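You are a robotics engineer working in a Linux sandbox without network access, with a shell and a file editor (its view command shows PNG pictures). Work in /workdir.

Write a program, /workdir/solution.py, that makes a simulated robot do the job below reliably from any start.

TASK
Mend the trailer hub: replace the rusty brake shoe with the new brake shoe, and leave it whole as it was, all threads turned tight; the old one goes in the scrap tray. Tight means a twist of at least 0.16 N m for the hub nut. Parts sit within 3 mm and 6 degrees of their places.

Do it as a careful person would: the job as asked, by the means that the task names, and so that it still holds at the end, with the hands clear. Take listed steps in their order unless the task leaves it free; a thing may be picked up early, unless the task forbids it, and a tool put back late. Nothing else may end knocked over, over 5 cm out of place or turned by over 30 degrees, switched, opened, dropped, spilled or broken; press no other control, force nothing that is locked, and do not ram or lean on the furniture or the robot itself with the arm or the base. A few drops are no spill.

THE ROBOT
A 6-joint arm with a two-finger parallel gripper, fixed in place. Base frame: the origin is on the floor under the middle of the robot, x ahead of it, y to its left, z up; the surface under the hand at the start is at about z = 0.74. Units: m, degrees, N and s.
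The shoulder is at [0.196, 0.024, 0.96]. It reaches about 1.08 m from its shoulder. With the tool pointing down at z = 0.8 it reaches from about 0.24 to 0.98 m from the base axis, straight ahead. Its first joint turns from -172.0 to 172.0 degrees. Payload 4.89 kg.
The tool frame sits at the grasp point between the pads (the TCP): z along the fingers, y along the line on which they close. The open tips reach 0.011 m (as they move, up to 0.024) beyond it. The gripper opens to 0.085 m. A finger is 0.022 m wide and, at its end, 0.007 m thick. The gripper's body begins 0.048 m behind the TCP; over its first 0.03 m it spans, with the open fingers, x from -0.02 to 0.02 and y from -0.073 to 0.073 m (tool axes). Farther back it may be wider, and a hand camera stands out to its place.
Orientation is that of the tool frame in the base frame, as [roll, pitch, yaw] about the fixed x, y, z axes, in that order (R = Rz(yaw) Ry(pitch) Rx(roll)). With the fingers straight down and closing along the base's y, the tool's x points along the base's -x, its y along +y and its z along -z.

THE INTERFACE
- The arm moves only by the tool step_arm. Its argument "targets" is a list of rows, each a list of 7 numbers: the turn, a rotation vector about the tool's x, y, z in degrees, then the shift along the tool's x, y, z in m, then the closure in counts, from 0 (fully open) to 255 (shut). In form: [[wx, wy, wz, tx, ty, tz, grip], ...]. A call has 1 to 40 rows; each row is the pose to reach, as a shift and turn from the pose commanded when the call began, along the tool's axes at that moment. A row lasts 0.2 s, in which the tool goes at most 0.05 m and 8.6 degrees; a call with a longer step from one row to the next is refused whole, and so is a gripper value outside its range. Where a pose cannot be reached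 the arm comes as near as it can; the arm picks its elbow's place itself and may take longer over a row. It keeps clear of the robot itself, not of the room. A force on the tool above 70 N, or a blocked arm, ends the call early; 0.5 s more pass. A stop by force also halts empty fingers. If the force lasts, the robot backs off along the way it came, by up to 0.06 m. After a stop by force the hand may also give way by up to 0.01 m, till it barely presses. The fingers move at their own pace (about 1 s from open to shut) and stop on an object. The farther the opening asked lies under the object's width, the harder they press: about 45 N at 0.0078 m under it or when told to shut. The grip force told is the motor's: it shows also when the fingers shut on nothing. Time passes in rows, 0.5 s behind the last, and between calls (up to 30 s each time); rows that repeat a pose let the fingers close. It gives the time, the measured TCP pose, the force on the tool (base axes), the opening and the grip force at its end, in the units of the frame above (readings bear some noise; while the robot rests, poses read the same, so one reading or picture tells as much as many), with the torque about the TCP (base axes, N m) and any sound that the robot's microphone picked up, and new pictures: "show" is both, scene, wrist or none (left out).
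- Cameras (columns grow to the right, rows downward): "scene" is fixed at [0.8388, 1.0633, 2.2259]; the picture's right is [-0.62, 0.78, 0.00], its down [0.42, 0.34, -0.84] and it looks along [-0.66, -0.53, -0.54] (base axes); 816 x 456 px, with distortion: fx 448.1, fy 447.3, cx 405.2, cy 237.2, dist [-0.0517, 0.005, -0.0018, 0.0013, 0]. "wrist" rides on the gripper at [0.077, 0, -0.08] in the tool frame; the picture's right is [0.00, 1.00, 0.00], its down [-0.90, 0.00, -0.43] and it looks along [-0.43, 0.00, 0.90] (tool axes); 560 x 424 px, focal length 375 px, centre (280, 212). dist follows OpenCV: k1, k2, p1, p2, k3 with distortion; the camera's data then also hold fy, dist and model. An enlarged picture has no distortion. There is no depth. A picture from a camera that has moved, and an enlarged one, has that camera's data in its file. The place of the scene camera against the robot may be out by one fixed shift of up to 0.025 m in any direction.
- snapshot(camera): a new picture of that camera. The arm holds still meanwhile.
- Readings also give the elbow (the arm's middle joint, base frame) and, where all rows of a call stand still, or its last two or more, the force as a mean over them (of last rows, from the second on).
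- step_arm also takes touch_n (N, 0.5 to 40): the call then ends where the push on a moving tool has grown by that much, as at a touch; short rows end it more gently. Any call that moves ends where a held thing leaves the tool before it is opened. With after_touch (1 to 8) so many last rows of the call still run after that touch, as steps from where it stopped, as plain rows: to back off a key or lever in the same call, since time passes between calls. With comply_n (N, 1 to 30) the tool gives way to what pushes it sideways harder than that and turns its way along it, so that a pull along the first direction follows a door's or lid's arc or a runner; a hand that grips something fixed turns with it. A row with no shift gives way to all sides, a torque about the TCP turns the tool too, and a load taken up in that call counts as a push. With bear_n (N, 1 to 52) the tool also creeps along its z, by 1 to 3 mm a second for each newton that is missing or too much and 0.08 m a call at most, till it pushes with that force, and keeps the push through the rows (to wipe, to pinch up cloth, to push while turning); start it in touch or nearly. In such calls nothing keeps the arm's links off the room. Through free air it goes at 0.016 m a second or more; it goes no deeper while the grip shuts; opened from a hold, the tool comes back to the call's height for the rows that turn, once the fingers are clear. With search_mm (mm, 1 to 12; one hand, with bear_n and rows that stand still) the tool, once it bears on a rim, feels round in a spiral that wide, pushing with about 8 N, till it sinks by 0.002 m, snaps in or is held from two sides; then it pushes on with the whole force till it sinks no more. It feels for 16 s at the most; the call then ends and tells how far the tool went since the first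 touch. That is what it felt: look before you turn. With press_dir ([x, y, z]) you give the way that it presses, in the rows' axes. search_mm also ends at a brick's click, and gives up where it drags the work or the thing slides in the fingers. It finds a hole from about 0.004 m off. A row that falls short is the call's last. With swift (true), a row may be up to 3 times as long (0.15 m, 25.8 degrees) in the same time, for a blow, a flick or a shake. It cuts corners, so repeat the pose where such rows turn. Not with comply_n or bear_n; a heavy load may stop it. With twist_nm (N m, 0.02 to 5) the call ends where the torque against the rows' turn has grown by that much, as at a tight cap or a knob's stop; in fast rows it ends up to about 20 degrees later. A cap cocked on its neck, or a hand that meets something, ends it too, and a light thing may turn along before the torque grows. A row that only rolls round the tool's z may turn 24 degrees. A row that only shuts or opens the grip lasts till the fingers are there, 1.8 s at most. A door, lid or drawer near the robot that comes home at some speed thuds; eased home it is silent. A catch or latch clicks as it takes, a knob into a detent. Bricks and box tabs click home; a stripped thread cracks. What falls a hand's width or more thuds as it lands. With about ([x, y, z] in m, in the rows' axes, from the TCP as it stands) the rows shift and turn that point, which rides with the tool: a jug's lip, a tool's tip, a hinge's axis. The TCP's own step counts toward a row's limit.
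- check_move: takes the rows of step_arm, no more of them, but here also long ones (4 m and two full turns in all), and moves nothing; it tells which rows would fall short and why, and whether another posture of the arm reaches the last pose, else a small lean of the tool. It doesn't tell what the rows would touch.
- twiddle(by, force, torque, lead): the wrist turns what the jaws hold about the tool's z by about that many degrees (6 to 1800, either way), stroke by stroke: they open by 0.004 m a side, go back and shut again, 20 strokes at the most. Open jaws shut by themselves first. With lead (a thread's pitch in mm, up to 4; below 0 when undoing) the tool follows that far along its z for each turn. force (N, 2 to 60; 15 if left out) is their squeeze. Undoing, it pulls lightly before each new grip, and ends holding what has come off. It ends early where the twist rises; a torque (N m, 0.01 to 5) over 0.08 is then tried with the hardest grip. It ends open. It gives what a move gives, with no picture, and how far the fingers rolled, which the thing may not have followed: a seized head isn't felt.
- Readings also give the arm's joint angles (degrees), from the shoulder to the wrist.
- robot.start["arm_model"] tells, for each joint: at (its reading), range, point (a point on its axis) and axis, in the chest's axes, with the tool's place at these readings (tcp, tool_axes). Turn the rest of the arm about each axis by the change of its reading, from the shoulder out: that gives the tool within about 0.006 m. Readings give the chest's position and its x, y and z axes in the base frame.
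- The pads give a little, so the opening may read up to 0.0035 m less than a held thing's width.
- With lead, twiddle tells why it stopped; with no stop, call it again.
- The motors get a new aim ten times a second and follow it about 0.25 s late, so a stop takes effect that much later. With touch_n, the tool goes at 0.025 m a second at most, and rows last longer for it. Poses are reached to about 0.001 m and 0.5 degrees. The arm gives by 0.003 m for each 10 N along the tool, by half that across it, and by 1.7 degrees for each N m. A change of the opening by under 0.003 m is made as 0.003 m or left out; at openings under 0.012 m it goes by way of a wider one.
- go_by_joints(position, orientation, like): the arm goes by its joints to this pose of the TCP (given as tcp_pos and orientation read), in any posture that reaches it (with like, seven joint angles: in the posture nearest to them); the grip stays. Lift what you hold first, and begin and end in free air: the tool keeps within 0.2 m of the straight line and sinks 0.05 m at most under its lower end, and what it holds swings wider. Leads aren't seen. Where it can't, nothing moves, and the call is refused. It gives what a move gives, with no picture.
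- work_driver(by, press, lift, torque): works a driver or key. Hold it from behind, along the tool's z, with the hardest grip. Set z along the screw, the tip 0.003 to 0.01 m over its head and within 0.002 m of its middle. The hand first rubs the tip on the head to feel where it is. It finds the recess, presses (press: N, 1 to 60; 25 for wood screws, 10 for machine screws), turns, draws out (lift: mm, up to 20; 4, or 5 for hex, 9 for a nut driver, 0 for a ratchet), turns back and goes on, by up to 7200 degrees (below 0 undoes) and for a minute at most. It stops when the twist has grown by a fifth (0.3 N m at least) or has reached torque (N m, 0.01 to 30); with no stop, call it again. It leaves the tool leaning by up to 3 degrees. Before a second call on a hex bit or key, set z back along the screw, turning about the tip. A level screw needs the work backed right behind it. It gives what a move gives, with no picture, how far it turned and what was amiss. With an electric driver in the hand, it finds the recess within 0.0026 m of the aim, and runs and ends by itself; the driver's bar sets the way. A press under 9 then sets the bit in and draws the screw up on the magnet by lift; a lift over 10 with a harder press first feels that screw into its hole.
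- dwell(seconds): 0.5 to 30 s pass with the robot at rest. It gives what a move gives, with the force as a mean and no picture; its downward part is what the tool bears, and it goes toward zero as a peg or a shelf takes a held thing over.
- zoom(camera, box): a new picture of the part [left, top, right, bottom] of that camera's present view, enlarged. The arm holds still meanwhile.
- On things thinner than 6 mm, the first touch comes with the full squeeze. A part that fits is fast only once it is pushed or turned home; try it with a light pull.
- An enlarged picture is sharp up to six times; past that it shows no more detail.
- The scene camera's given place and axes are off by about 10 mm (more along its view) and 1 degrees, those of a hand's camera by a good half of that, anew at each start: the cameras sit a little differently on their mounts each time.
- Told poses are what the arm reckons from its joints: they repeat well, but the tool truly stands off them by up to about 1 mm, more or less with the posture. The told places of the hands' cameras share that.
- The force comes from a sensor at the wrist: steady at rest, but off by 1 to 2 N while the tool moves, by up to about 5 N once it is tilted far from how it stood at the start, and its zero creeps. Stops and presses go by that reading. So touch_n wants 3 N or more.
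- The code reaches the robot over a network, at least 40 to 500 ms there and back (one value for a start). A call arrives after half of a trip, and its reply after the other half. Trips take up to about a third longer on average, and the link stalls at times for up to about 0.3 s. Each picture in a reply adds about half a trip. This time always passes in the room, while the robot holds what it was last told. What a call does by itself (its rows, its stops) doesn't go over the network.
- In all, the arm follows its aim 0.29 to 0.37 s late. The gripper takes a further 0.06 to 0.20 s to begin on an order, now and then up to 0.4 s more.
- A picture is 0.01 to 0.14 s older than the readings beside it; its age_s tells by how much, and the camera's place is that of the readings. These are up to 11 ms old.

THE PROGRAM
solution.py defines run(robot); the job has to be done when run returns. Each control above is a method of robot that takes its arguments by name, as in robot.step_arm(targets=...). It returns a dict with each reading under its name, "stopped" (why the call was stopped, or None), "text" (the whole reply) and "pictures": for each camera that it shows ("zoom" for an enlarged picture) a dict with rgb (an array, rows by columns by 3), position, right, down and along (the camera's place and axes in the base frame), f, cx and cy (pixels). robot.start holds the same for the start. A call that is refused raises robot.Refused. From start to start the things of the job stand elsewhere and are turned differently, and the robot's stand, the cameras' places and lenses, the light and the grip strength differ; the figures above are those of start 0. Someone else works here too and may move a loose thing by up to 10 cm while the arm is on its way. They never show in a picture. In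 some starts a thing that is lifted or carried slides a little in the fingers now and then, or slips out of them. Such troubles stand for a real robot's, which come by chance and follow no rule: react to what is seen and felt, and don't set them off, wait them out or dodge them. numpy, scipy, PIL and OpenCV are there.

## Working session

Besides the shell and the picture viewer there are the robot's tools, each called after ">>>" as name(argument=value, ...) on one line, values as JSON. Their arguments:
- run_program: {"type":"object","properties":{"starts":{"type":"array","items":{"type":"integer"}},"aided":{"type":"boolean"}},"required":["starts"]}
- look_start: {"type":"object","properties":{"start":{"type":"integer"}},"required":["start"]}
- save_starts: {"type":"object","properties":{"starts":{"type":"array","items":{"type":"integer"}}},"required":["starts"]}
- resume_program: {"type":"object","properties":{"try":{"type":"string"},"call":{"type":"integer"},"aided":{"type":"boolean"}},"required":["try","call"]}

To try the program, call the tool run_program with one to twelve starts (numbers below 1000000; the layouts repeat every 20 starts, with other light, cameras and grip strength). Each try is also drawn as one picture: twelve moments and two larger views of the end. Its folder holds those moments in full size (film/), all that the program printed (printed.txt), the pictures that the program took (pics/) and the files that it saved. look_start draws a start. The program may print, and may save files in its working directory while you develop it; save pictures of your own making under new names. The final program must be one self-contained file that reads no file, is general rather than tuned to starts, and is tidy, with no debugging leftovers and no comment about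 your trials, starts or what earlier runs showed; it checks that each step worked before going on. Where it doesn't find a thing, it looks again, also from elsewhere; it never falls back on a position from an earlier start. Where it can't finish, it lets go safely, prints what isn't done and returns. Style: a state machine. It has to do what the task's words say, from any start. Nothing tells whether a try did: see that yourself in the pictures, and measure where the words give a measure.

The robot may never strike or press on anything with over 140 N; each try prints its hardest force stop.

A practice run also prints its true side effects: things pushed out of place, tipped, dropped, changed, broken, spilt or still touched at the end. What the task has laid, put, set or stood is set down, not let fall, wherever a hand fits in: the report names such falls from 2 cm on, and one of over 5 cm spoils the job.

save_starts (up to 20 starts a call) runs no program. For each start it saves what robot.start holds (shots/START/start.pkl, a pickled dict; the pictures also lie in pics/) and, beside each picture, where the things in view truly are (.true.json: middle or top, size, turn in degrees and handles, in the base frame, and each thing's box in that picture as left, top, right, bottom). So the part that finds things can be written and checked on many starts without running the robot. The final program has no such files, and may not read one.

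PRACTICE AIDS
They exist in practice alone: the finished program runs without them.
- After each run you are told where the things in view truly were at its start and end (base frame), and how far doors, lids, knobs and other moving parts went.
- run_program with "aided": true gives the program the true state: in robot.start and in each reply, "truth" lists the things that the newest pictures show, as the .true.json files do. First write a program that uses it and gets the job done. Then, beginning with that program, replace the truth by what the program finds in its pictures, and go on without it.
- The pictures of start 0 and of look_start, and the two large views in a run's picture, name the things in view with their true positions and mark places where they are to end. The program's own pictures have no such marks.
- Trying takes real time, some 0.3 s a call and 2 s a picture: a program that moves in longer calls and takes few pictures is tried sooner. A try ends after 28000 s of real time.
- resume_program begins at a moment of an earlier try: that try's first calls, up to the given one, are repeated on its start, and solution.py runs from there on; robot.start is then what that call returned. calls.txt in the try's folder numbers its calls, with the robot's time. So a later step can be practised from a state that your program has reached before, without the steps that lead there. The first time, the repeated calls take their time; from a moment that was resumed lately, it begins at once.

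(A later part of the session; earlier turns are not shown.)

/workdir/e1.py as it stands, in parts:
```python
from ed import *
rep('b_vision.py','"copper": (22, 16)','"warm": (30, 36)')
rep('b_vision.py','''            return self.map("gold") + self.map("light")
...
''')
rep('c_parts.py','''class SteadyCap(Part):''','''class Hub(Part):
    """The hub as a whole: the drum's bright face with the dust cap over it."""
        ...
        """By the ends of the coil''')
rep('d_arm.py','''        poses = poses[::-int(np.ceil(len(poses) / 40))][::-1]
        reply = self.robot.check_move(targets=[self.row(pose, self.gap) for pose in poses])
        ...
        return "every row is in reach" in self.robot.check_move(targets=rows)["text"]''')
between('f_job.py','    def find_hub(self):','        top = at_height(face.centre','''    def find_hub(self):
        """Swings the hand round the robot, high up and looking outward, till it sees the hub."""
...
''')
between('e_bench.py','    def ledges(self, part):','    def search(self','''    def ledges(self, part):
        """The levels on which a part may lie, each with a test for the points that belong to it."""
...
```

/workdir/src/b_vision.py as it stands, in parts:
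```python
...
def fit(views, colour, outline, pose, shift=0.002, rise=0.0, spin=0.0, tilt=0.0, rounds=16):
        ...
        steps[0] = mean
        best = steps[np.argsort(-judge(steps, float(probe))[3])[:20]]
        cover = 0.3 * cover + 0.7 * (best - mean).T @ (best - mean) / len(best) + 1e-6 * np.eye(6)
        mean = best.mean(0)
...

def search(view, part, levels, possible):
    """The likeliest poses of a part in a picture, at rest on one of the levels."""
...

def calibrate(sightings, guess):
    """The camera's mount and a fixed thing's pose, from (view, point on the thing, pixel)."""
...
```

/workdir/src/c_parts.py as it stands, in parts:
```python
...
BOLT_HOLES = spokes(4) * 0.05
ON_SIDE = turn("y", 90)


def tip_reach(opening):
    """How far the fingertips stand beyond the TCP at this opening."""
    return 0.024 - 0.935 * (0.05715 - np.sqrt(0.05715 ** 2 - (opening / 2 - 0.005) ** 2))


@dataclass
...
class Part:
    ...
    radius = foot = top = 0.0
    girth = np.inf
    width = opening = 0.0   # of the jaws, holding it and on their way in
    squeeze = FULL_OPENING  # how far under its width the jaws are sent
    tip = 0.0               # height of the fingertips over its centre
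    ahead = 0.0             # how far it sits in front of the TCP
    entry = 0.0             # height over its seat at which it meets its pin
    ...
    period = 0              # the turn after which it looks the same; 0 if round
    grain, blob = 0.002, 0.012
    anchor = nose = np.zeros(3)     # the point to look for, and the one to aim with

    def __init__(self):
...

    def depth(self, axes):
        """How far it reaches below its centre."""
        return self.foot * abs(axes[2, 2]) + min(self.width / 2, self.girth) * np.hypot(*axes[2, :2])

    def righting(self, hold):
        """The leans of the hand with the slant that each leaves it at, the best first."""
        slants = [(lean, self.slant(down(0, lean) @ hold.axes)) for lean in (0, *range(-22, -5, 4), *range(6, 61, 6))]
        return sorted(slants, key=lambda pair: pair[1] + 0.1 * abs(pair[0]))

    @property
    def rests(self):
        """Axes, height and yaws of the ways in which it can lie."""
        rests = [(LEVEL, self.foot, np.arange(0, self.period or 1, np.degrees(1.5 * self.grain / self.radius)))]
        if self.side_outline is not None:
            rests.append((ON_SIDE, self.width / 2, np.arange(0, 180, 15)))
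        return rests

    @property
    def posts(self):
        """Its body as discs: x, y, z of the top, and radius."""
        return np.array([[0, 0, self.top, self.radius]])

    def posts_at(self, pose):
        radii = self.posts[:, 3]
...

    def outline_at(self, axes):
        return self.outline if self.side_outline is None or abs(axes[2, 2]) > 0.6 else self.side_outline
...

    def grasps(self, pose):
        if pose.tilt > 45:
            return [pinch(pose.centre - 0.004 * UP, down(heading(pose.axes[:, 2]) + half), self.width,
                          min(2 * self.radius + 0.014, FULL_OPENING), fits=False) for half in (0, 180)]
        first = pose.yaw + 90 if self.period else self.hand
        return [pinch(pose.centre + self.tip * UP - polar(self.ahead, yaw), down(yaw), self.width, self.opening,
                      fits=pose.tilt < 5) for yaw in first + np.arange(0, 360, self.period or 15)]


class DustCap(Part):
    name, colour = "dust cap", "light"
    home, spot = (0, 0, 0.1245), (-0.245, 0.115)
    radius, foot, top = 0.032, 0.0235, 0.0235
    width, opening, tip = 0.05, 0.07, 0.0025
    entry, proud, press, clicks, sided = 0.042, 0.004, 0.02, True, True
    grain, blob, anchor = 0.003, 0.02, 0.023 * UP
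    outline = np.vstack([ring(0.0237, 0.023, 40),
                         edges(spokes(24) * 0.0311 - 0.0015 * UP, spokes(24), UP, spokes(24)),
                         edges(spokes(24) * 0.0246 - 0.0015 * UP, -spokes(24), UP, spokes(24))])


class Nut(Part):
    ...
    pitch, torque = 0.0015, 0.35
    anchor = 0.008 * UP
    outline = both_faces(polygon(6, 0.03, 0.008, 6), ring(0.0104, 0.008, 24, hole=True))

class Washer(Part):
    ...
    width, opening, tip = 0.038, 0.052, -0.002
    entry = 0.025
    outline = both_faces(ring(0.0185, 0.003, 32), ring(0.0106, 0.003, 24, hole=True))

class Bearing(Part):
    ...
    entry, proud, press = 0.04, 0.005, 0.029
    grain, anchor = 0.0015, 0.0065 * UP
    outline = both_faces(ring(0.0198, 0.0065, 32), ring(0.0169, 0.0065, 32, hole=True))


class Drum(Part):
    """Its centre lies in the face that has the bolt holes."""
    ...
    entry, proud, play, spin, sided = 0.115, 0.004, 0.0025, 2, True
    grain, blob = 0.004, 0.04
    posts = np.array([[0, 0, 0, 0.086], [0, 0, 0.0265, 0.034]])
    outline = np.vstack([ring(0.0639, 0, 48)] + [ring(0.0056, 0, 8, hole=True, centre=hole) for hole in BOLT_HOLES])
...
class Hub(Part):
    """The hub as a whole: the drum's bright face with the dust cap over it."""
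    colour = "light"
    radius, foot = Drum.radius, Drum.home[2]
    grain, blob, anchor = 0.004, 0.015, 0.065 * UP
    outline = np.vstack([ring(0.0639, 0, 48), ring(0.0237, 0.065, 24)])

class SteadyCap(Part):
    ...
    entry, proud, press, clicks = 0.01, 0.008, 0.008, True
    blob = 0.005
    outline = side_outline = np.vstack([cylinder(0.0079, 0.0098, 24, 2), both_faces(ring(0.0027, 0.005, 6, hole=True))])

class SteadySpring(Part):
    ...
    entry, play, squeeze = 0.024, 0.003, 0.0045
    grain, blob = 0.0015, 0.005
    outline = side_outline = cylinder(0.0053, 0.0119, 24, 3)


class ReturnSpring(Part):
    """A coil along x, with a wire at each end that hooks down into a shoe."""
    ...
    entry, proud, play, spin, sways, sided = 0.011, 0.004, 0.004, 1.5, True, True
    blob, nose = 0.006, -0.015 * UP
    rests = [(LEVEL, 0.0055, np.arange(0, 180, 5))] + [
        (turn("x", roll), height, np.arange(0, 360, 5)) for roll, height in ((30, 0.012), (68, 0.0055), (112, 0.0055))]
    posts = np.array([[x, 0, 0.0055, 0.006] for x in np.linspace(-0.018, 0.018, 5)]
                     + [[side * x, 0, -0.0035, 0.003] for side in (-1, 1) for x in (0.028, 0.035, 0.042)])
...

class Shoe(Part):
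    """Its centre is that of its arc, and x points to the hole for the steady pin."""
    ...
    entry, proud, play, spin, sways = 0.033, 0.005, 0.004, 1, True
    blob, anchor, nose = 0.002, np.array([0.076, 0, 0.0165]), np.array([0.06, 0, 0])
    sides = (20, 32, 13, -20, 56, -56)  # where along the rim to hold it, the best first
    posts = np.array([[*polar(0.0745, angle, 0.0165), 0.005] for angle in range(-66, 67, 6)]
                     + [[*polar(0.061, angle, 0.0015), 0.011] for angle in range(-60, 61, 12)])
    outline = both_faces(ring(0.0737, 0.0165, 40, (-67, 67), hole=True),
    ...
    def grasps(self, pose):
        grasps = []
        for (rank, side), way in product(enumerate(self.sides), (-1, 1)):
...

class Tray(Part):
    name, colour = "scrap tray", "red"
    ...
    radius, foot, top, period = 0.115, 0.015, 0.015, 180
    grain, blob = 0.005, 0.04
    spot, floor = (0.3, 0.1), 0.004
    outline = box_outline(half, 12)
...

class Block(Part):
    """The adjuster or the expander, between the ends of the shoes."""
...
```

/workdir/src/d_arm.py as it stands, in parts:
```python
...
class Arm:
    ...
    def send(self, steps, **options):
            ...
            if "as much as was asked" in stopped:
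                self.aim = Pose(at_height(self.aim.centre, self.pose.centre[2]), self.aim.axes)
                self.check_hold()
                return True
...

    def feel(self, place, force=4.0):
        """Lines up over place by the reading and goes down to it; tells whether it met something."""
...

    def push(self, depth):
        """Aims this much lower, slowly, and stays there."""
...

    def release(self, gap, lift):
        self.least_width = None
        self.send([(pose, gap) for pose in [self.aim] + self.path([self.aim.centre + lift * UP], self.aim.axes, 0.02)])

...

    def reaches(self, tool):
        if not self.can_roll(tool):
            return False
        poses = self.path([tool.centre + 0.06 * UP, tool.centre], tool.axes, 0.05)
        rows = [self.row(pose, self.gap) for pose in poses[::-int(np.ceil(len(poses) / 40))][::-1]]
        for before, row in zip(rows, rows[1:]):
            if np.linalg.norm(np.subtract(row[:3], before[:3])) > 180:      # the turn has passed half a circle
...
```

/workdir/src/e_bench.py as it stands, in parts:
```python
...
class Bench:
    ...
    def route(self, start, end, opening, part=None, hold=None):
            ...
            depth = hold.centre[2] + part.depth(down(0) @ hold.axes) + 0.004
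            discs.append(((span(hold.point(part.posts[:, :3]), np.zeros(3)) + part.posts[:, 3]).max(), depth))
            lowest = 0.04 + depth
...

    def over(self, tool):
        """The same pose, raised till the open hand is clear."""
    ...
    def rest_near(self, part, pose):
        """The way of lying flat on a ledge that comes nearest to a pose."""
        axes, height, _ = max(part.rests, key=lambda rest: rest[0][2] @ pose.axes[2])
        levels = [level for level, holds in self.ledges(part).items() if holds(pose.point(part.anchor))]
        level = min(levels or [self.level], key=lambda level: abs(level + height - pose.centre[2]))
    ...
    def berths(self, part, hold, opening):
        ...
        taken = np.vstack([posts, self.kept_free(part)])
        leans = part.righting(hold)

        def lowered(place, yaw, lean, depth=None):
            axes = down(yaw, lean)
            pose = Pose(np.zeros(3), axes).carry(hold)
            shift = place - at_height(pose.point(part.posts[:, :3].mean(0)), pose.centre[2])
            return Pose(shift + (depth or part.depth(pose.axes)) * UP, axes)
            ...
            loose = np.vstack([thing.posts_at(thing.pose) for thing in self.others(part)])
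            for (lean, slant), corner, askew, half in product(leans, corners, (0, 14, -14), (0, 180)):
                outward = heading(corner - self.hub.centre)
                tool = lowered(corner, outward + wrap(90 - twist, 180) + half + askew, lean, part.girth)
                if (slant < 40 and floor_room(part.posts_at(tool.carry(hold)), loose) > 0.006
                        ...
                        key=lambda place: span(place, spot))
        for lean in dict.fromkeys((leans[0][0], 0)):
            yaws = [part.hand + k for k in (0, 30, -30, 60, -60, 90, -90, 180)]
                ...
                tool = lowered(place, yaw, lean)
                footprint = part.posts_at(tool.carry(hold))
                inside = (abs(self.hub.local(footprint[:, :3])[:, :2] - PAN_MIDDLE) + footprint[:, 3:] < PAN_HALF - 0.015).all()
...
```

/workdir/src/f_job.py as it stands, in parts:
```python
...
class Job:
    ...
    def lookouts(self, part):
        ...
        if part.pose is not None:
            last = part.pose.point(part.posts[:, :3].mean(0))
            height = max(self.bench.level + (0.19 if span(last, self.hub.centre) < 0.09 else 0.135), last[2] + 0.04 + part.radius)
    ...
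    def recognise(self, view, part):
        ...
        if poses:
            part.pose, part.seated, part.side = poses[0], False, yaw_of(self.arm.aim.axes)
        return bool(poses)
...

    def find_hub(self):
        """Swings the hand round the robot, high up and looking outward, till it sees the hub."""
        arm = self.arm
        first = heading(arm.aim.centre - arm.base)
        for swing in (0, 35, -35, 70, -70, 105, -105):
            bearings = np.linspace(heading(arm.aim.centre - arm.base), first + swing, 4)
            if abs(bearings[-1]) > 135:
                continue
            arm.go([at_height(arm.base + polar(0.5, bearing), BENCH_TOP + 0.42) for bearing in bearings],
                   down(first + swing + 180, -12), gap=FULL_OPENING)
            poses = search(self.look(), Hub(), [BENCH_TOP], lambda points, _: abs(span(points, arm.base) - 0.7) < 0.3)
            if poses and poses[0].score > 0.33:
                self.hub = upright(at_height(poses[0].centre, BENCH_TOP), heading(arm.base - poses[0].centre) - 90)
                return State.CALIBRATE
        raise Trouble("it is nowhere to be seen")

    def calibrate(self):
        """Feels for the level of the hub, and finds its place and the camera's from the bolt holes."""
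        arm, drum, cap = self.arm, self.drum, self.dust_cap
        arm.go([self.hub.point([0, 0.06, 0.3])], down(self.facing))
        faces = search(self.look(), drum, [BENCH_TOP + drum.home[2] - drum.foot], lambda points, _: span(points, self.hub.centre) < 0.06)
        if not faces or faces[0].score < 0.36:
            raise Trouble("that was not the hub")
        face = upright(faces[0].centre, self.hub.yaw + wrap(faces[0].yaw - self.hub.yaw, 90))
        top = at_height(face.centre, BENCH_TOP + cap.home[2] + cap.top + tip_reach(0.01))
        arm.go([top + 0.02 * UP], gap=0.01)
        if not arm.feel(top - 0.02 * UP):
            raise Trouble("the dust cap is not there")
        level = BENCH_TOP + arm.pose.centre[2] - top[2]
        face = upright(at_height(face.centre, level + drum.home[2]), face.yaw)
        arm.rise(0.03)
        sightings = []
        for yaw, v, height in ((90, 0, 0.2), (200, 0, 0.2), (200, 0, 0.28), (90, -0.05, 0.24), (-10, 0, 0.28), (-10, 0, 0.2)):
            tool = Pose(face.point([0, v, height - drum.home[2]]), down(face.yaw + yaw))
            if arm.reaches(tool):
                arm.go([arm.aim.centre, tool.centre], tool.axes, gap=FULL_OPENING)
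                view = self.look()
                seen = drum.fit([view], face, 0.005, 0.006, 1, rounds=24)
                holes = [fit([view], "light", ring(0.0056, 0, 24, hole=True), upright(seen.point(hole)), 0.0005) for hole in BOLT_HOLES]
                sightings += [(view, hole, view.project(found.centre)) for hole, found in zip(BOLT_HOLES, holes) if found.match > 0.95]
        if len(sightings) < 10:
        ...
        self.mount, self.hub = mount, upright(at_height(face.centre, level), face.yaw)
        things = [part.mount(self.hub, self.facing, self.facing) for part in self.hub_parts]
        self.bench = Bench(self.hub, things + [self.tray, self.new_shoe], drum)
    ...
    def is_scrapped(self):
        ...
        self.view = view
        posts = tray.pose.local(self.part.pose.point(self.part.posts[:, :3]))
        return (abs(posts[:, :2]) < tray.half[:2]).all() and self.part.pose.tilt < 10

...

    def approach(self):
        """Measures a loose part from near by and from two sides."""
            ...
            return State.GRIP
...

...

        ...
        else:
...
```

View /workdir/m.png

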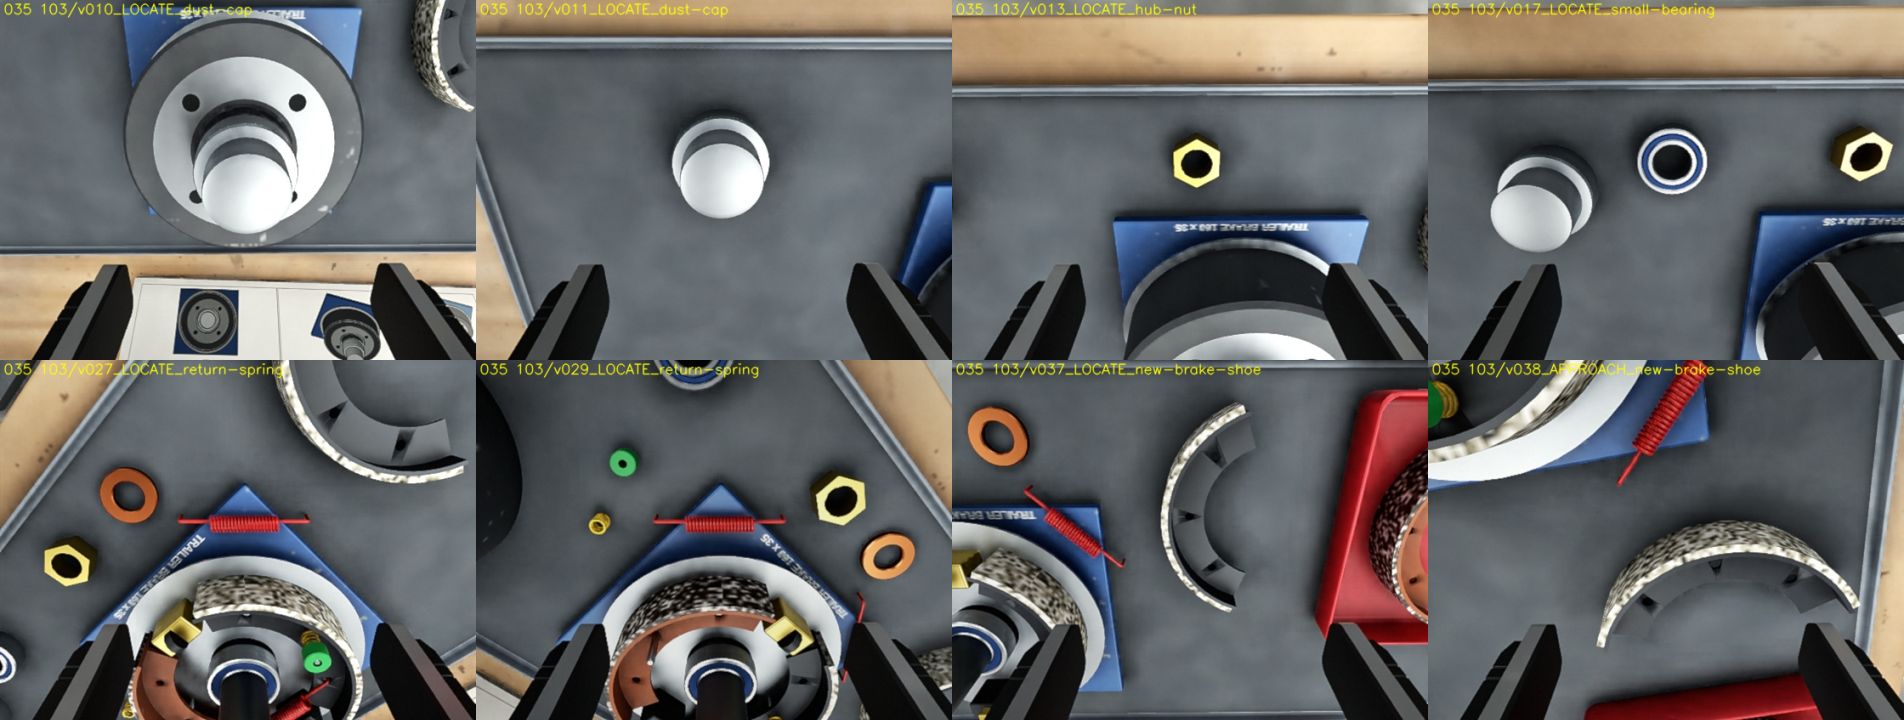

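```bash
cd /workdir; cp -r src src_035; cat > e2.py <<'E'
from ed import *
# ---- geometry
rep('a_base.py','''def down(yaw, lean=0.0):
    """Fingers down, the camera on the side of yaw; lean swings the fingertips to that side."""
    return turn("z", yaw) @ turn("x", 180) @ turn("y", lean)
''','''def down(yaw, lean=0.0, roll=0.0):
    """Fingers down, the camera on the side of yaw; lean swings the fingertips to that side, roll across it."""
    return turn("z", yaw) @ turn("x", 180 + roll) @ turn("y", lean)


def astride(line):
    """Fingers that close along a line, as nearly down as that allows."""
    fingers = line * line[2] - UP
    fingers /= np.linalg.norm(fingers)
    return np.column_stack([np.cross(line, fingers), line, fingers])
''')
# ---- vision
rep('b_vision.py','''        best = steps[np.argsort(-judge(steps, float(probe))[3])[:20]]
''','''        best = steps[np.argsort(0.002 * (steps ** 2).sum(1) - judge(steps, float(probe))[3])[:20]]
''')
between('b_vision.py','def search(view','def calibrate','''def triangulate(views, part, pose, source):
    """Slides a pose along its line of sight in the source view, to where all the views bear it out best."""
    ray = source.position - pose.centre
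    centres = pose.centre + np.outer(np.linspace(-0.04, 0.04, 41), ray / ray[2])
    scores = sum(rate(view, part.colour, part.outline_at(pose.axes), centres, pose.axes, part.grain)[0] for view in views)
    return Pose(centres[scores.argmax()], pose.axes)


def bright_rays(view, part, level):
    """Lines of sight to the spots that stand out in a part's colour, the strongest first."""
    scale = view.focal[0] * -view.axes[2, 2] / (view.position[2] - level)
    amount, stride = view.map(part.colour), max(1, round(part.grain * scale))
    blobs = np.subtract(*(cv2.GaussianBlur(amount, (0, 0), k * part.blob * scale) for k in (1, 2.5)))[::stride, ::stride]
    order = np.argsort(-blobs, axis=None)[:20000]
    order = order[blobs.flat[order] > 0.003]
    return view.rays(np.column_stack(np.unravel_index(order, blobs.shape)[::-1]) * stride)


def search(view, part, levels, possible):
    """The likeliest poses of a part in a picture, lying or leaning on one of the levels.

    Many poses are drawn at random; the best of each neighbourhood are bred for some rounds.
    """
    random = np.random.default_rng(2)
    rays, poses = bright_rays(view, part, levels[0]), []

    def turned(axes, spread):
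        return Rotation.from_rotvec(random.standard_normal((len(axes), 3)) * spread, degrees=True).as_matrix() @ axes

    for rank, (rest, height) in enumerate(part.rests):
        def judge(anchors, axes, outline=part.outline_at(rest)):
            return np.concatenate([rate(view, part.colour, outline, anchors[k:k + 4000] - axes[k:k + 4000] @ part.anchor,
                                        axes[k:k + 4000], 0.7 * part.grain)[0] for k in range(0, len(axes), 4000)])

        drawn = []
        for level in levels:
            fall = view.position[2] - level - height
            usable = rays[possible(view.position + rays * (fall - rest[2] @ part.anchor), level)][:2000]
            count = part.draws * len(usable) // (3 if rank else 1)
            if count:
                axes = Rotation.from_rotvec(np.outer(random.uniform(0, 2 * np.pi, count), UP)).as_matrix() @ rest
                axes = turned(axes, np.outer(random.choice([0, 1, 1], count), [part.leaning, part.leaning, 0]))
                falls = fall + part.depth(rest) - part.depth(axes) - axes[:, 2] @ part.anchor
                anchors = view.position + usable[(random.random(count) ** 2 * len(usable)).astype(int)] * falls[:, None]
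                drawn.append((anchors, axes, judge(anchors, axes)))
        if not drawn:
            continue
        anchors, axes, scores = map(np.concatenate, zip(*drawn))
        step = min(np.degrees(part.grain / part.radius), 8)
        for size, families in zip(np.linspace(1.5, 0.5, 9), (120, 120, 90, 60, 45, 30, 20, 15, 10)):
            order = np.argsort(-scores)[:3000]
            order = order[np.sort(np.unique(np.round(anchors[order] / (3 * part.grain)), axis=0, return_index=True)[1])]
            anchors, axes = (np.repeat(values[order[:families]], 40, axis=0) for values in (anchors, axes))
            sizes = np.where(np.arange(len(axes)) % 40, size, 0)[:, None]
            steps, sight = random.standard_normal(anchors.shape) * sizes, view.position - anchors
            anchors += steps * [0.5, 0.5, 0] * part.grain + steps[:, 2:] * sight / sight[:, 2:] * 0.03 * part.radius
            axes = turned(axes, sizes * step)
            scores = judge(anchors, axes)
            best = scores.reshape(-1, 40).argmax(1) + np.arange(0, len(axes), 40)
            anchors, axes, scores = anchors[best], axes[best], scores[best]
        poses += [part.fit([view], Pose(anchors[k] - axes[k] @ part.anchor, axes[k]), 0.5 * part.grain, 0.03 * part.radius, 2, 2)
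                  for k in np.argsort(-scores)[:3]]
    return sorted(poses, key=lambda pose: -pose.score)


''')
# ---- parts
rep('c_parts.py','''ON_SIDE = turn("y", 90)
''','''ON_SIDE = turn("y", 90)
TILTS = [(lean, 0) for lean in (0, *range(-22, -5, 4), *range(6, 61, 6))]   # lean and roll of the hand


def circles(*rings, arc=(0, 360)):
    """Points on circles about z, each given by its radius and height."""
    return np.array([polar(radius, angle, z) for radius, z in rings for angle in np.linspace(*arc, 25)])
''')
rep('c_parts.py','''    girth = np.inf
''','''    hull = None             # points that span it
''')
rep('c_parts.py','''    ahead = 0.0  ''','''    waist = 0.0             # where along its axis it is held when it lies on its side
    ahead = 0.0  ''')
rep('c_parts.py','''    grain, blob = 0.002, 0.012
    anchor = nose = np.zeros(3)     # the point to look for, and the one to aim with
''','''    lies = [LEVEL]          # the ways in which it can lie
    tilts = TILTS           # those of the hand that may right it
    grain, blob = 0.002, 0.012      # sizes of its least feature, and of the spot that gives it away
    draws, leaning = 12, 15         # poses to try at each spot, and the spread of their tilt
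    middle = anchor = nose = np.zeros(3)    # its middle, the point to look for, and the one to aim with
''')
between('c_parts.py','    def depth(self, axes):','    def outline_at','''    def depth(self, axes):
        """How far it reaches below its centre."""
        return -(axes[..., 2, :] @ self.hull.T).min(-1)

    def righting(self, hold):
        """The tilts of the hand with the slant that each leaves it at, the best first."""
        slants = [(tilt, self.slant(down(0, *tilt) @ hold.axes)) for tilt in self.tilts]
        return sorted(slants, key=lambda pair: pair[1] + 0.1 * np.hypot(*pair[0]))

    @property
    def rests(self):
        """Axes and height of the ways in which it can lie."""
        return [(axes, self.depth(axes)) for axes in self.lies]

    def posts_at(self, pose):
        """Its body as discs: x, y, z of the top, and radius."""
        hull = pose.point(self.hull)
        return np.array([[*pose.centre[:2], hull[:, 2].max(), span(hull, pose.centre).max()]])

''')
between('c_parts.py','''    def grasps(self, pose):
        if pose.tilt > 45''','class DustCap','''    def grasps(self, pose):
        axis = pose.axes[:, 2]
        if abs(axis[2]) < 0.7:
            return [pinch(pose.point(self.waist * UP) - 0.004 * UP, down(heading(axis) + half), self.width,
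                          2 * self.radius + 0.014, fits=False) for half in (0, 180)]
        first = pose.yaw + 90 if self.period else self.hand
        return [pinch(pose.centre + self.tip * UP - polar(self.ahead, yaw), down(yaw), self.width, self.opening,
                      8 * abs(polar(1, yaw + 90) @ axis), self.slant(pose.axes) < 5)
                for yaw in first + np.arange(0, 360, self.period or 15)]


class Shaped(Part):
    """A part that takes more than one disc to describe."""
    posts = None

    def posts_at(self, pose):
        radii = self.posts[:, 3]
        return np.c_[pose.point(self.posts[:, :3]) + np.outer(radii * np.sin(np.radians(pose.tilt)), UP), radii]


''')
rep('c_parts.py','''    width, opening, tip = 0.05, 0.07, 0.0025
''','''    width, opening, tip, waist = 0.05, 0.07, 0.005, 0.012
''')
rep('c_parts.py','''    grain, blob, anchor = 0.003, 0.02, 0.023 * UP
''','''    hull = circles((0.025, 0.0235), (0.032, -0.0025), (0.0245, -0.0235))
    grain, blob, anchor = 0.003, 0.02, 0.023 * UP
''')
rep('c_parts.py','''    anchor = 0.008 * UP
''','''    hull, lies = circles((0.0173, 0.008), (0.0173, -0.008), arc=(30, 390))[np.arange(50) % 25 % 4 == 0], [LEVEL, ON_SIDE]
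    draws, anchor = 30, 0.008 * UP
''')
rep('c_parts.py','''    entry = 0.025
''','''    entry, hull = 0.025, circles((0.019, 0.003), (0.019, -0.003))
''')
rep('c_parts.py','''    grain, anchor = 0.0015, 0.0065 * UP
''','''    hull, lies = circles((0.0235, 0.0075), (0.0235, -0.0075)), [LEVEL, ON_SIDE]
    grain, draws, anchor = 0.0015, 30, 0.0065 * UP
''')
rep('c_parts.py','class Drum(Part)','class Drum(Shaped)')
rep('c_parts.py','''    grain, blob = 0.004, 0.04
    posts = np.array([[0, 0, 0, 0.086]''','''    grain, blob, draws, anchor = 0.004, 0.015, 60, np.array([0.05, 0, 0])
    hull = circles((0.086, 0), (0.086, -0.0505))
    posts = np.array([[0, 0, 0, 0.086]''')
rep('c_parts.py','''    colour = "light"
    radius, foot = Drum.radius, Drum.home[2]
    grain, blob, anchor = 0.004, 0.015, 0.065 * UP
''','''    colour = "light"
    radius, hull = Drum.radius, circles((Drum.radius, -Drum.home[2]))
    grain, blob, leaning, anchor = 0.004, 0.015, 0, 0.065 * UP
''')
rep('c_parts.py','''    blob = 0.005
    outline = side_outline = np.vstack([cylinder(0.0079''','''    hull, lies = circles((0.008, 0.005), (0.008, -0.005)), [LEVEL, ON_SIDE]
    blob = 0.005
    outline = np.vstack([cylinder(0.0079''')
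rep('c_parts.py','''    grain, blob = 0.0015, 0.005
    outline = side_outline = cylinder(0.0053, 0.0119, 24, 3)''','''    hull, lies = circles((0.0063, 0.0065), (0.0063, -0.0065)), [LEVEL, ON_SIDE]
    grain, blob = 0.0015, 0.005
    outline = cylinder(0.0053, 0.0119, 24, 3)''')
rep('c_parts.py','class ReturnSpring(Part)','class ReturnSpring(Shaped)')
between('c_parts.py','''    blob, nose = 0.006''','    posts = np.array([[x, 0, 0.0055','''    blob, draws, nose = 0.006, 60, -0.015 * UP
    hull = np.vstack([circles((girth, 0.023), (girth, -0.023)) @ ON_SIDE.T, [[x, 0, -foot] for x in (-0.044, 0.044)]])
    rests = [(turn("x", roll), height) for roll, height in ((0, girth), (30, 0.012), (68, girth), (112, girth))]
''')
rep('c_parts.py','class Shoe(Part)','class Shoe(Shaped)')
rep('c_parts.py','''    blob, anchor, nose = 0.002, np.array([0.076, 0, 0.0165]), np.array([0.06, 0, 0])
''','''    hull = circles((0.078, 0.0165), (0.078, -0.0165), (0.05, 0), arc=(-69, 69))
    lies, tilts = [LEVEL, ON_SIDE, ON_SIDE.T], TILTS + [(0, -44), (0, 44)]
    blob, draws = 0.002, 150
    middle, anchor, nose = np.array([[0.0485, 0, 0], [0.076, 0, 0.0165], [0.06, 0, 0]])
''')
rep('c_parts.py','''    posts = np.array([[*polar(0.0745, angle, 0.0165), 0.005] for angle in range(-66, 67, 6)]
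''','''    posts = np.array([[*polar(0.0745, angle, z), 0.005] for angle in range(-66, 67, 6) for z in (-foot, top)]
''')
rep('c_parts.py','''    def grasps(self, pose):
        grasps = []
''','''    def grasps(self, pose):
        """Through the rim; where it stands on edge, across the rim's width, at a place that is off the ground."""
        if abs(pose.axes[2, 2]) < 0.7:
            ground = pose.centre[2] - self.depth(pose.axes)
            places = [(angle, pose.point(polar(0.0745, angle)) - 0.007 * UP) for angle in range(-54, 55, 9)]
            return [pinch(place, astride(way * pose.axes[:, 2]), 2 * self.foot, 0.047, abs(angle) / 30, False)
                    for (angle, place), way in product(places, (-1, 1)) if place[2] > ground + 0.013]
        if pose.axes[2, 2] < 0:
            pose = Pose(pose.centre, pose.axes @ turn("x", 180))
        grasps = []
''')
rep('c_parts.py','class Tray(Part)','class Tray(Shaped)')
rep('c_parts.py','''    grain, blob = 0.005, 0.04
''','''    grain, blob, leaning, hull = 0.005, 0.04, 0, half * [[1, 1, -1]]
''')
rep('c_parts.py','class Block(Part)','class Block(Shaped)')
# ---- arm
between('d_arm.py','    def feel(self','    def push','''    def feel(self, place, force=4.0, way=UP):
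        """Lines up over place by the reading and goes down to it, against way; tells whether it met something."""
        miss = place - self.pose.centre
        depth = max(-miss @ way, 0.001)
        start = self.aim.shifted(miss - miss @ way * way)
        count = int(np.clip(np.ceil(depth / 0.004), 2, 39))
        return self.send([(start.shifted(-depth * k / count * way), self.gap) for k in range(count + 1)], touch_n=force)

''')
rep('d_arm.py','''                self.aim = Pose(at_height(self.aim.centre, self.pose.centre[2]), self.aim.axes)
''','''                way = batch[-1][0].centre - batch[0][0].centre
                self.aim = self.aim.shifted((self.pose.centre - self.aim.centre) @ way / (way @ way) * way)
''')
rep('d_arm.py','''    def release(self, gap, lift):
        self.least_width = None
        self.send([(pose, gap) for pose in [self.aim] + self.path([self.aim.centre + lift * UP], self.aim.axes, 0.02)])''','''    def release(self, gap, back):
        """Opens, and draws back along the fingers."""
        self.least_width = None
        self.send([(pose, gap) for pose in [self.aim] + self.path([self.aim.point(-back * UP)], self.aim.axes, 0.02)])''')
between('d_arm.py','    def reaches(self','        rows = [self.row','''    def reaches(self, tool):
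        return self.can_roll(tool) and self.can_go([tool.centre + 0.06 * UP, tool.centre], tool.axes)

    def can_go(self, places, axes):
        poses = self.path(places, axes, 0.05)
''')
# ---- bench
rep('e_bench.py','''            discs.append(((span(hold.point(part.posts[:, :3]), np.zeros(3)) + part.posts[:, 3]).max(), depth))''','''            discs.append((span(hold.point(part.hull), np.zeros(3)).max(), depth))''')
rep('e_bench.py','''    def over(self, tool):''','''    def round_hub(self, start, end):
        """Places in front of the brake, on the way from one side of it to the other."""
        first, last = (wrap(heading(self.hub.local(place)) - 90) for place in (start, end))
        bearings = [bearing for bearing in (-30, 30) if min(first, last) < bearing < max(first, last)]
        return [self.hub.point(polar(0.18, 90 + bearing, 0.12)) for bearing in sorted(bearings, reverse=first > last)]

    def over(self, tool):''')
rep('e_bench.py','''        axes, height, _ = max(part.rests, key=lambda rest: rest[0][2] @ pose.axes[2])
''','''        if not part.sided and pose.axes[2, 2] < 0:
            pose = Pose(pose.centre, pose.axes @ turn("x", 180))
        axes, height = min(part.rests, key=lambda rest: -rest[0][2] @ pose.axes[2])
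''')
rep('e_bench.py','''        leans = part.righting(hold)

        def lowered(place, yaw, lean, depth=None):
            axes = down(yaw, lean)
            pose = Pose(np.zeros(3), axes).carry(hold)
            shift = place - at_height(pose.point(part.posts[:, :3].mean(0)), pose.centre[2])''','''        tilts = part.righting(hold)

        def lowered(place, yaw, tilt, depth=None):
            axes = down(yaw, *tilt)
            pose = Pose(np.zeros(3), axes).carry(hold)
            shift = place - at_height(pose.point(part.middle), pose.centre[2])''')
rep('e_bench.py','for (lean, slant), corner, askew, half in product(leans,','for (tilt, slant), corner, askew, half in product(tilts,')
rep('e_bench.py','half + askew, lean, part.girth)','half + askew, tilt, part.girth)')
between('e_bench.py','        for lean in dict.fromkeys','                footprint =','''        for tilt in dict.fromkeys((tilts[0][0], (0, 0))):
            yaws = [part.hand + k for k in (0, 30, -30, 60, -60, 90, -90, 180)]
            if np.hypot(*tilt) > 25:        # the arm then slants along the pan or towards the robot
                yaws = [self.hub.yaw + k + 90 * (tilt[1] != 0) for k in (0, 180)]
            for place, yaw in product(places, yaws):
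                tool = lowered(place, yaw, tilt)
''')
# ---- job
rep('f_job.py','last = part.pose.point(part.posts[:, :3].mean(0))','last = part.pose.point(part.middle)')
rep('f_job.py','tray.pose.local(self.part.pose.point(self.part.posts[:, :3]))','tray.pose.local(self.part.pose.point(self.part.hull))')
rep('f_job.py','''        return (abs(posts[:, :2]) < tray.half[:2]).all() and self.part.pose.tilt < 10''','''        return (abs(hull[:, :2]) < tray.half[:2]).all() and self.part.slant(self.part.pose.axes) < 10''')
rep('f_job.py','        posts = tray.pose.local','        hull = tray.pose.local')
between('f_job.py','    def find_hub(self):','        things = [part.mount','''    def find_hub(self):
        """Swings the hand round the robot, high up and looking outward, till it sees the hub."""
        arm = self.arm
        first = heading(arm.aim.centre - arm.base)
        for swing in np.array([0, -35, 35, -70, 70, -105, 105]) * (1 if first > -45 else -1) * -np.sign(abs(first + 45) - 1e-9) * -1:
            here = arm.aim.centre - arm.base
            arc = [arm.base + polar(np.hypot(*here[:2]), bearing, here[2]) for bearing in np.linspace(heading(here), first + swing, 4)]
            way = arc + [at_height(arm.base + polar(0.5, first + swing), BENCH_TOP + 0.42)], down(first + swing + 180, -12)
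            if not arm.can_go(*way):
                continue
            arm.go(*way, gap=FULL_OPENING)
            poses = search(self.look(), Hub(), [BENCH_TOP], lambda points, _: abs(span(points, arm.base) - 0.7) < 0.3)
            if poses and poses[0].score > 0.33:
                self.hub = upright(at_height(poses[0].centre, BENCH_TOP), heading(arm.base - poses[0].centre) - 90)
                return State.CALIBRATE
        raise Trouble("it is nowhere to be seen")

    def sight_face(self):
        """A picture with the drum's face in it, turned by the quarter that puts its y nearest to the hub's."""
        view, drum = self.look(), self.drum
        faces = search(view, drum, [BENCH_TOP + drum.home[2] - drum.foot], lambda points, _: span(points, self.hub.centre) < 0.11)
        if not faces or faces[0].score < 0.36:
            return view, None
        return view, Pose(faces[0].centre, faces[0].axes @ turn("z", 90 * round(wrap(self.hub.yaw - faces[0].yaw) / 90)))

    def calibrate(self):
        """Finds the hub's place and the camera's from the bolt holes, and feels for the level."""
        arm, drum, cap = self.arm, self.drum, self.dust_cap
        arm.go([self.hub.point([0, 0.06, 0.3])], down(self.facing))
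        _, face = self.sight_face()
        if face is None:
            raise Trouble("that was not the hub")
        self.hub, sightings = upright(at_height(face.centre, BENCH_TOP), face.yaw), []
        for yaw, v, height in ((90, 0, 0.28), (200, 0, 0.28), (200, 0, 0.2), (90, -0.05, 0.22), (90, 0, 0.2), (-10, 0, 0.2), (-10, 0, 0.28)):
            tool = Pose(self.hub.point([0, v, height]), down(self.hub.yaw + yaw))
            if arm.can_roll(tool) and arm.can_go([tool.centre], tool.axes):
                arm.go([tool.centre], tool.axes)
                view, face = self.sight_face()
                for hole in BOLT_HOLES if face else ():
                    found = fit([view], "light", ring(0.0056, 0, 24, hole=True), upright(face.point(hole)), 0.0008)
                    sightings += [(view, hole, view.project(found.centre))] * int(found.match > 0.95)
        if len(sightings) < 10:
            raise Trouble("too few bolt holes are in sight")
        _, face, _ = calibrate(sightings, self.hub.shifted(drum.home[2] * UP))
        top = at_height(face.centre, BENCH_TOP + cap.home[2] + cap.top + tip_reach(0.01))
        arm.go([top + 0.025 * UP], down(self.facing), gap=0.01)
        if not arm.feel(top - 0.02 * UP):
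            raise Trouble("the dust cap is not there")
        level = BENCH_TOP + arm.pose.centre[2] - top[2]
        arm.rise(0.03)
        mount, face, error = calibrate(sightings, face.shifted((level - BENCH_TOP) * UP))
        if error > 0.8:
            raise Trouble("the pictures of the hub do not agree")
        self.mount, self.hub = mount, upright(at_height(face.centre, level), face.yaw)
''')
rep('f_job.py',''' in np.array([0, -35, 35, -70, 70, -105, 105]) * (1 if first > -45 else -1) * -np.sign(abs(first + 45) - 1e-9) * -1:''',''' in np.array([0, 35, -35, 70, -70, 105, -105]) * (1 if first < 0 else -1):''')
between('f_job.py','    def approach(self):','        near = self.grasp.tool','''    def measure(self, views):
        """The pose that the views bear out best; where it is in doubt, every view is searched for others."""
        part = self.part

        def settle(guess, source):
            free = part.fit(views, triangulate(views, part, guess, source), 0.0015, 0.002, 3, 4, rounds=28)
            flat = part.fit(views, self.bench.rest_near(part, free), 0.001, spin=2)
            return Pose(flat.centre, flat.axes, flat.match, flat.score / 0.88) if flat.score > 0.88 * free.score else free

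        poses = [settle(part.pose, views[0])]
        if poses[0].match < 0.85 or part.slant(poses[0].axes) > 0.1:
            poses += [settle(guess, view) for view in views for guess in self.bench.search(view, part, self.mirages)[:4]
                      if guess.match > 0.55]
        return max(poses, key=lambda pose: pose.score)

    def approach(self):
        """Measures a loose part from near by and from two sides."""
        part, views = self.part, [self.view]
        self.grasp = self.choose_grasp()
        if part.seated:
            return State.GRIP
''')
between('f_job.py','        near = self.grasp.tool','        for tool in filter(None','''        near = Pose(self.grasp.tool.centre + 0.045 * UP, down(yaw_of(self.grasp.tool.axes)))
        asides = (self.bench.over(Pose(near.centre, turn("z", spin) @ near.axes)) for spin in (60, -60))
        aside = next(filter(self.arm.reaches, sorted(asides, key=lambda tool: tool.centre[2])), None)
''')
between('f_job.py','        free = part.fit(views, part.pose, 0.0015','        matches = [','''        pose = self.measure(views)
''')
rep('f_job.py','''< 0.002 and pose.tilt < 4:''','''< 0.002 and part.slant(pose.axes) < 4:''')
between('f_job.py','    def grip(self):','        arm.close(self.grasp.width','''    def grip(self):
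        part, arm, tool = self.part, self.arm, self.grasp.tool
        back = -tool.axes[:, 2]
        clear = ((part.pose.point(part.hull) - tool.point(tip_reach(self.grasp.width) * UP)) @ back).max()
        self.move(tool.shifted((np.clip(clear, 0.005, 0.04) + 0.01) * back), self.grasp.opening)
        arm.feel(tool.centre, way=back)
        short = (arm.pose.centre - tool.centre) @ back
        if short > 0.004:
            raise Trouble("the fingers met something on their way")
        tool = tool.shifted(short * back)
''')
rep('f_job.py','''            arm.rise(max(part.entry + 0.008 - height, 0.002), pace=0.012)
''','''            arm.rise(max(part.entry + 0.008 - height, 0.002), pace=0.012)
            if isinstance(part, RustyShoe):
                arm.go([arm.aim.centre + 0.012 * UP, arm.aim.centre + self.way_out], pace=0.02)
''')
rep('f_job.py','''    def tool_for(self, pose):''','''    @property
    def way_out(self):
        """The shift that takes a shoe from over its pin out of the brake."""
        return 0.085 * self.part.seat.axes[:, 0] + 0.012 * UP

    def carry(self, tool):
        """Moves the held part; a shoe goes low round the brake rather than over the axle."""
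        if isinstance(self.part, Shoe):
            for place in self.bench.round_hub(self.arm.aim.centre, tool.centre):
                if self.arm.reaches(Pose(place, tool.axes)):
                    self.move(Pose(place, tool.axes))
        self.move(tool)

    def tool_for(self, pose):''')
rep('f_job.py','''        if self.goal is Goal.SCRAPPED and blocked is None:''','''        if self.goal is Goal.SCRAPPED and blocked is None and self.part.slant(down(0) @ self.hold.axes) < 25:''')
rep('f_job.py','''            self.move(tool.shifted(0.035 * UP))''','''            self.carry(tool.shifted(0.035 * UP))''')
rep('f_job.py','''        self.move(self.seat_tool().shifted((part.entry + 0.012) * UP))
''','''        above = self.seat_tool().shifted((part.entry + 0.012) * UP)
        if isinstance(part, Shoe):
            self.carry(above.shifted(self.way_out))
            arm.go([above.centre + 0.012 * UP, above.centre], pace=0.02)
        self.move(above)
''')
rep('f_job.py','''        self.hold = tool.relate(part.pose)
''','''        self.hold = tool.relate(part.pose)
''')
rep('f_job.py','''        part.pose, part.side = pose, yaw_of(self.grasp.tool.axes)
''','''        part.pose, part.side = part.face_up(pose), yaw_of(self.grasp.tool.axes)
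''')
rep('f_job.py','''            part.pose, part.seated, part.side = poses[0], False,''','''            part.pose, part.seated, part.side = part.face_up(poses[0]), False,''')
rep('e_bench.py','''        if not part.sided and pose.axes[2, 2] < 0:
            pose = Pose(pose.centre, pose.axes @ turn("x", 180))
        axes, height = min(part.rests, key=lambda rest: -rest[0][2] @ pose.axes[2])
''','''        pose = part.face_up(pose)
        axes, height = max(part.rests, key=lambda rest: rest[0][2] @ pose.axes[2])
''')
rep('c_parts.py','''        if pose.axes[2, 2] < 0:
            pose = Pose(pose.centre, pose.axes @ turn("x", 180))
        grasps = []''','''        grasps = []''')
rep('c_parts.py','''    def depth(self, axes):''','''    def face_up(self, pose):
        """The same pose with z upward, if the two faces are alike."""
        return pose if self.sided or pose.axes[2, 2] >= 0 else Pose(pose.centre, pose.axes @ turn("x", 180), pose.match, pose.score)

    def depth(self, axes):''')
E
python e2.py && ./mk.sh && python mock.py | grep -E "shoe|hub has|Giv|^[0-9]"
```

```text
Traceback (most recent call last):
  File "<string>", line 1, in <module>
    import solution
  File "/workdir/solution.py", line 564, in <module>
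    class ReturnSpring(Shaped):
  File "/workdir/solution.py", line 571, in ReturnSpring
    hull = np.vstack([circles((girth, 0.023), (girth, -0.023)) @ ON_SIDE.T, [[x, 0, -foot] for x in (-0.044, 0.044)]])
                                                                                     ^^^^
NameError: name 'foot' is not defined. Did you mean: 'float'?
```

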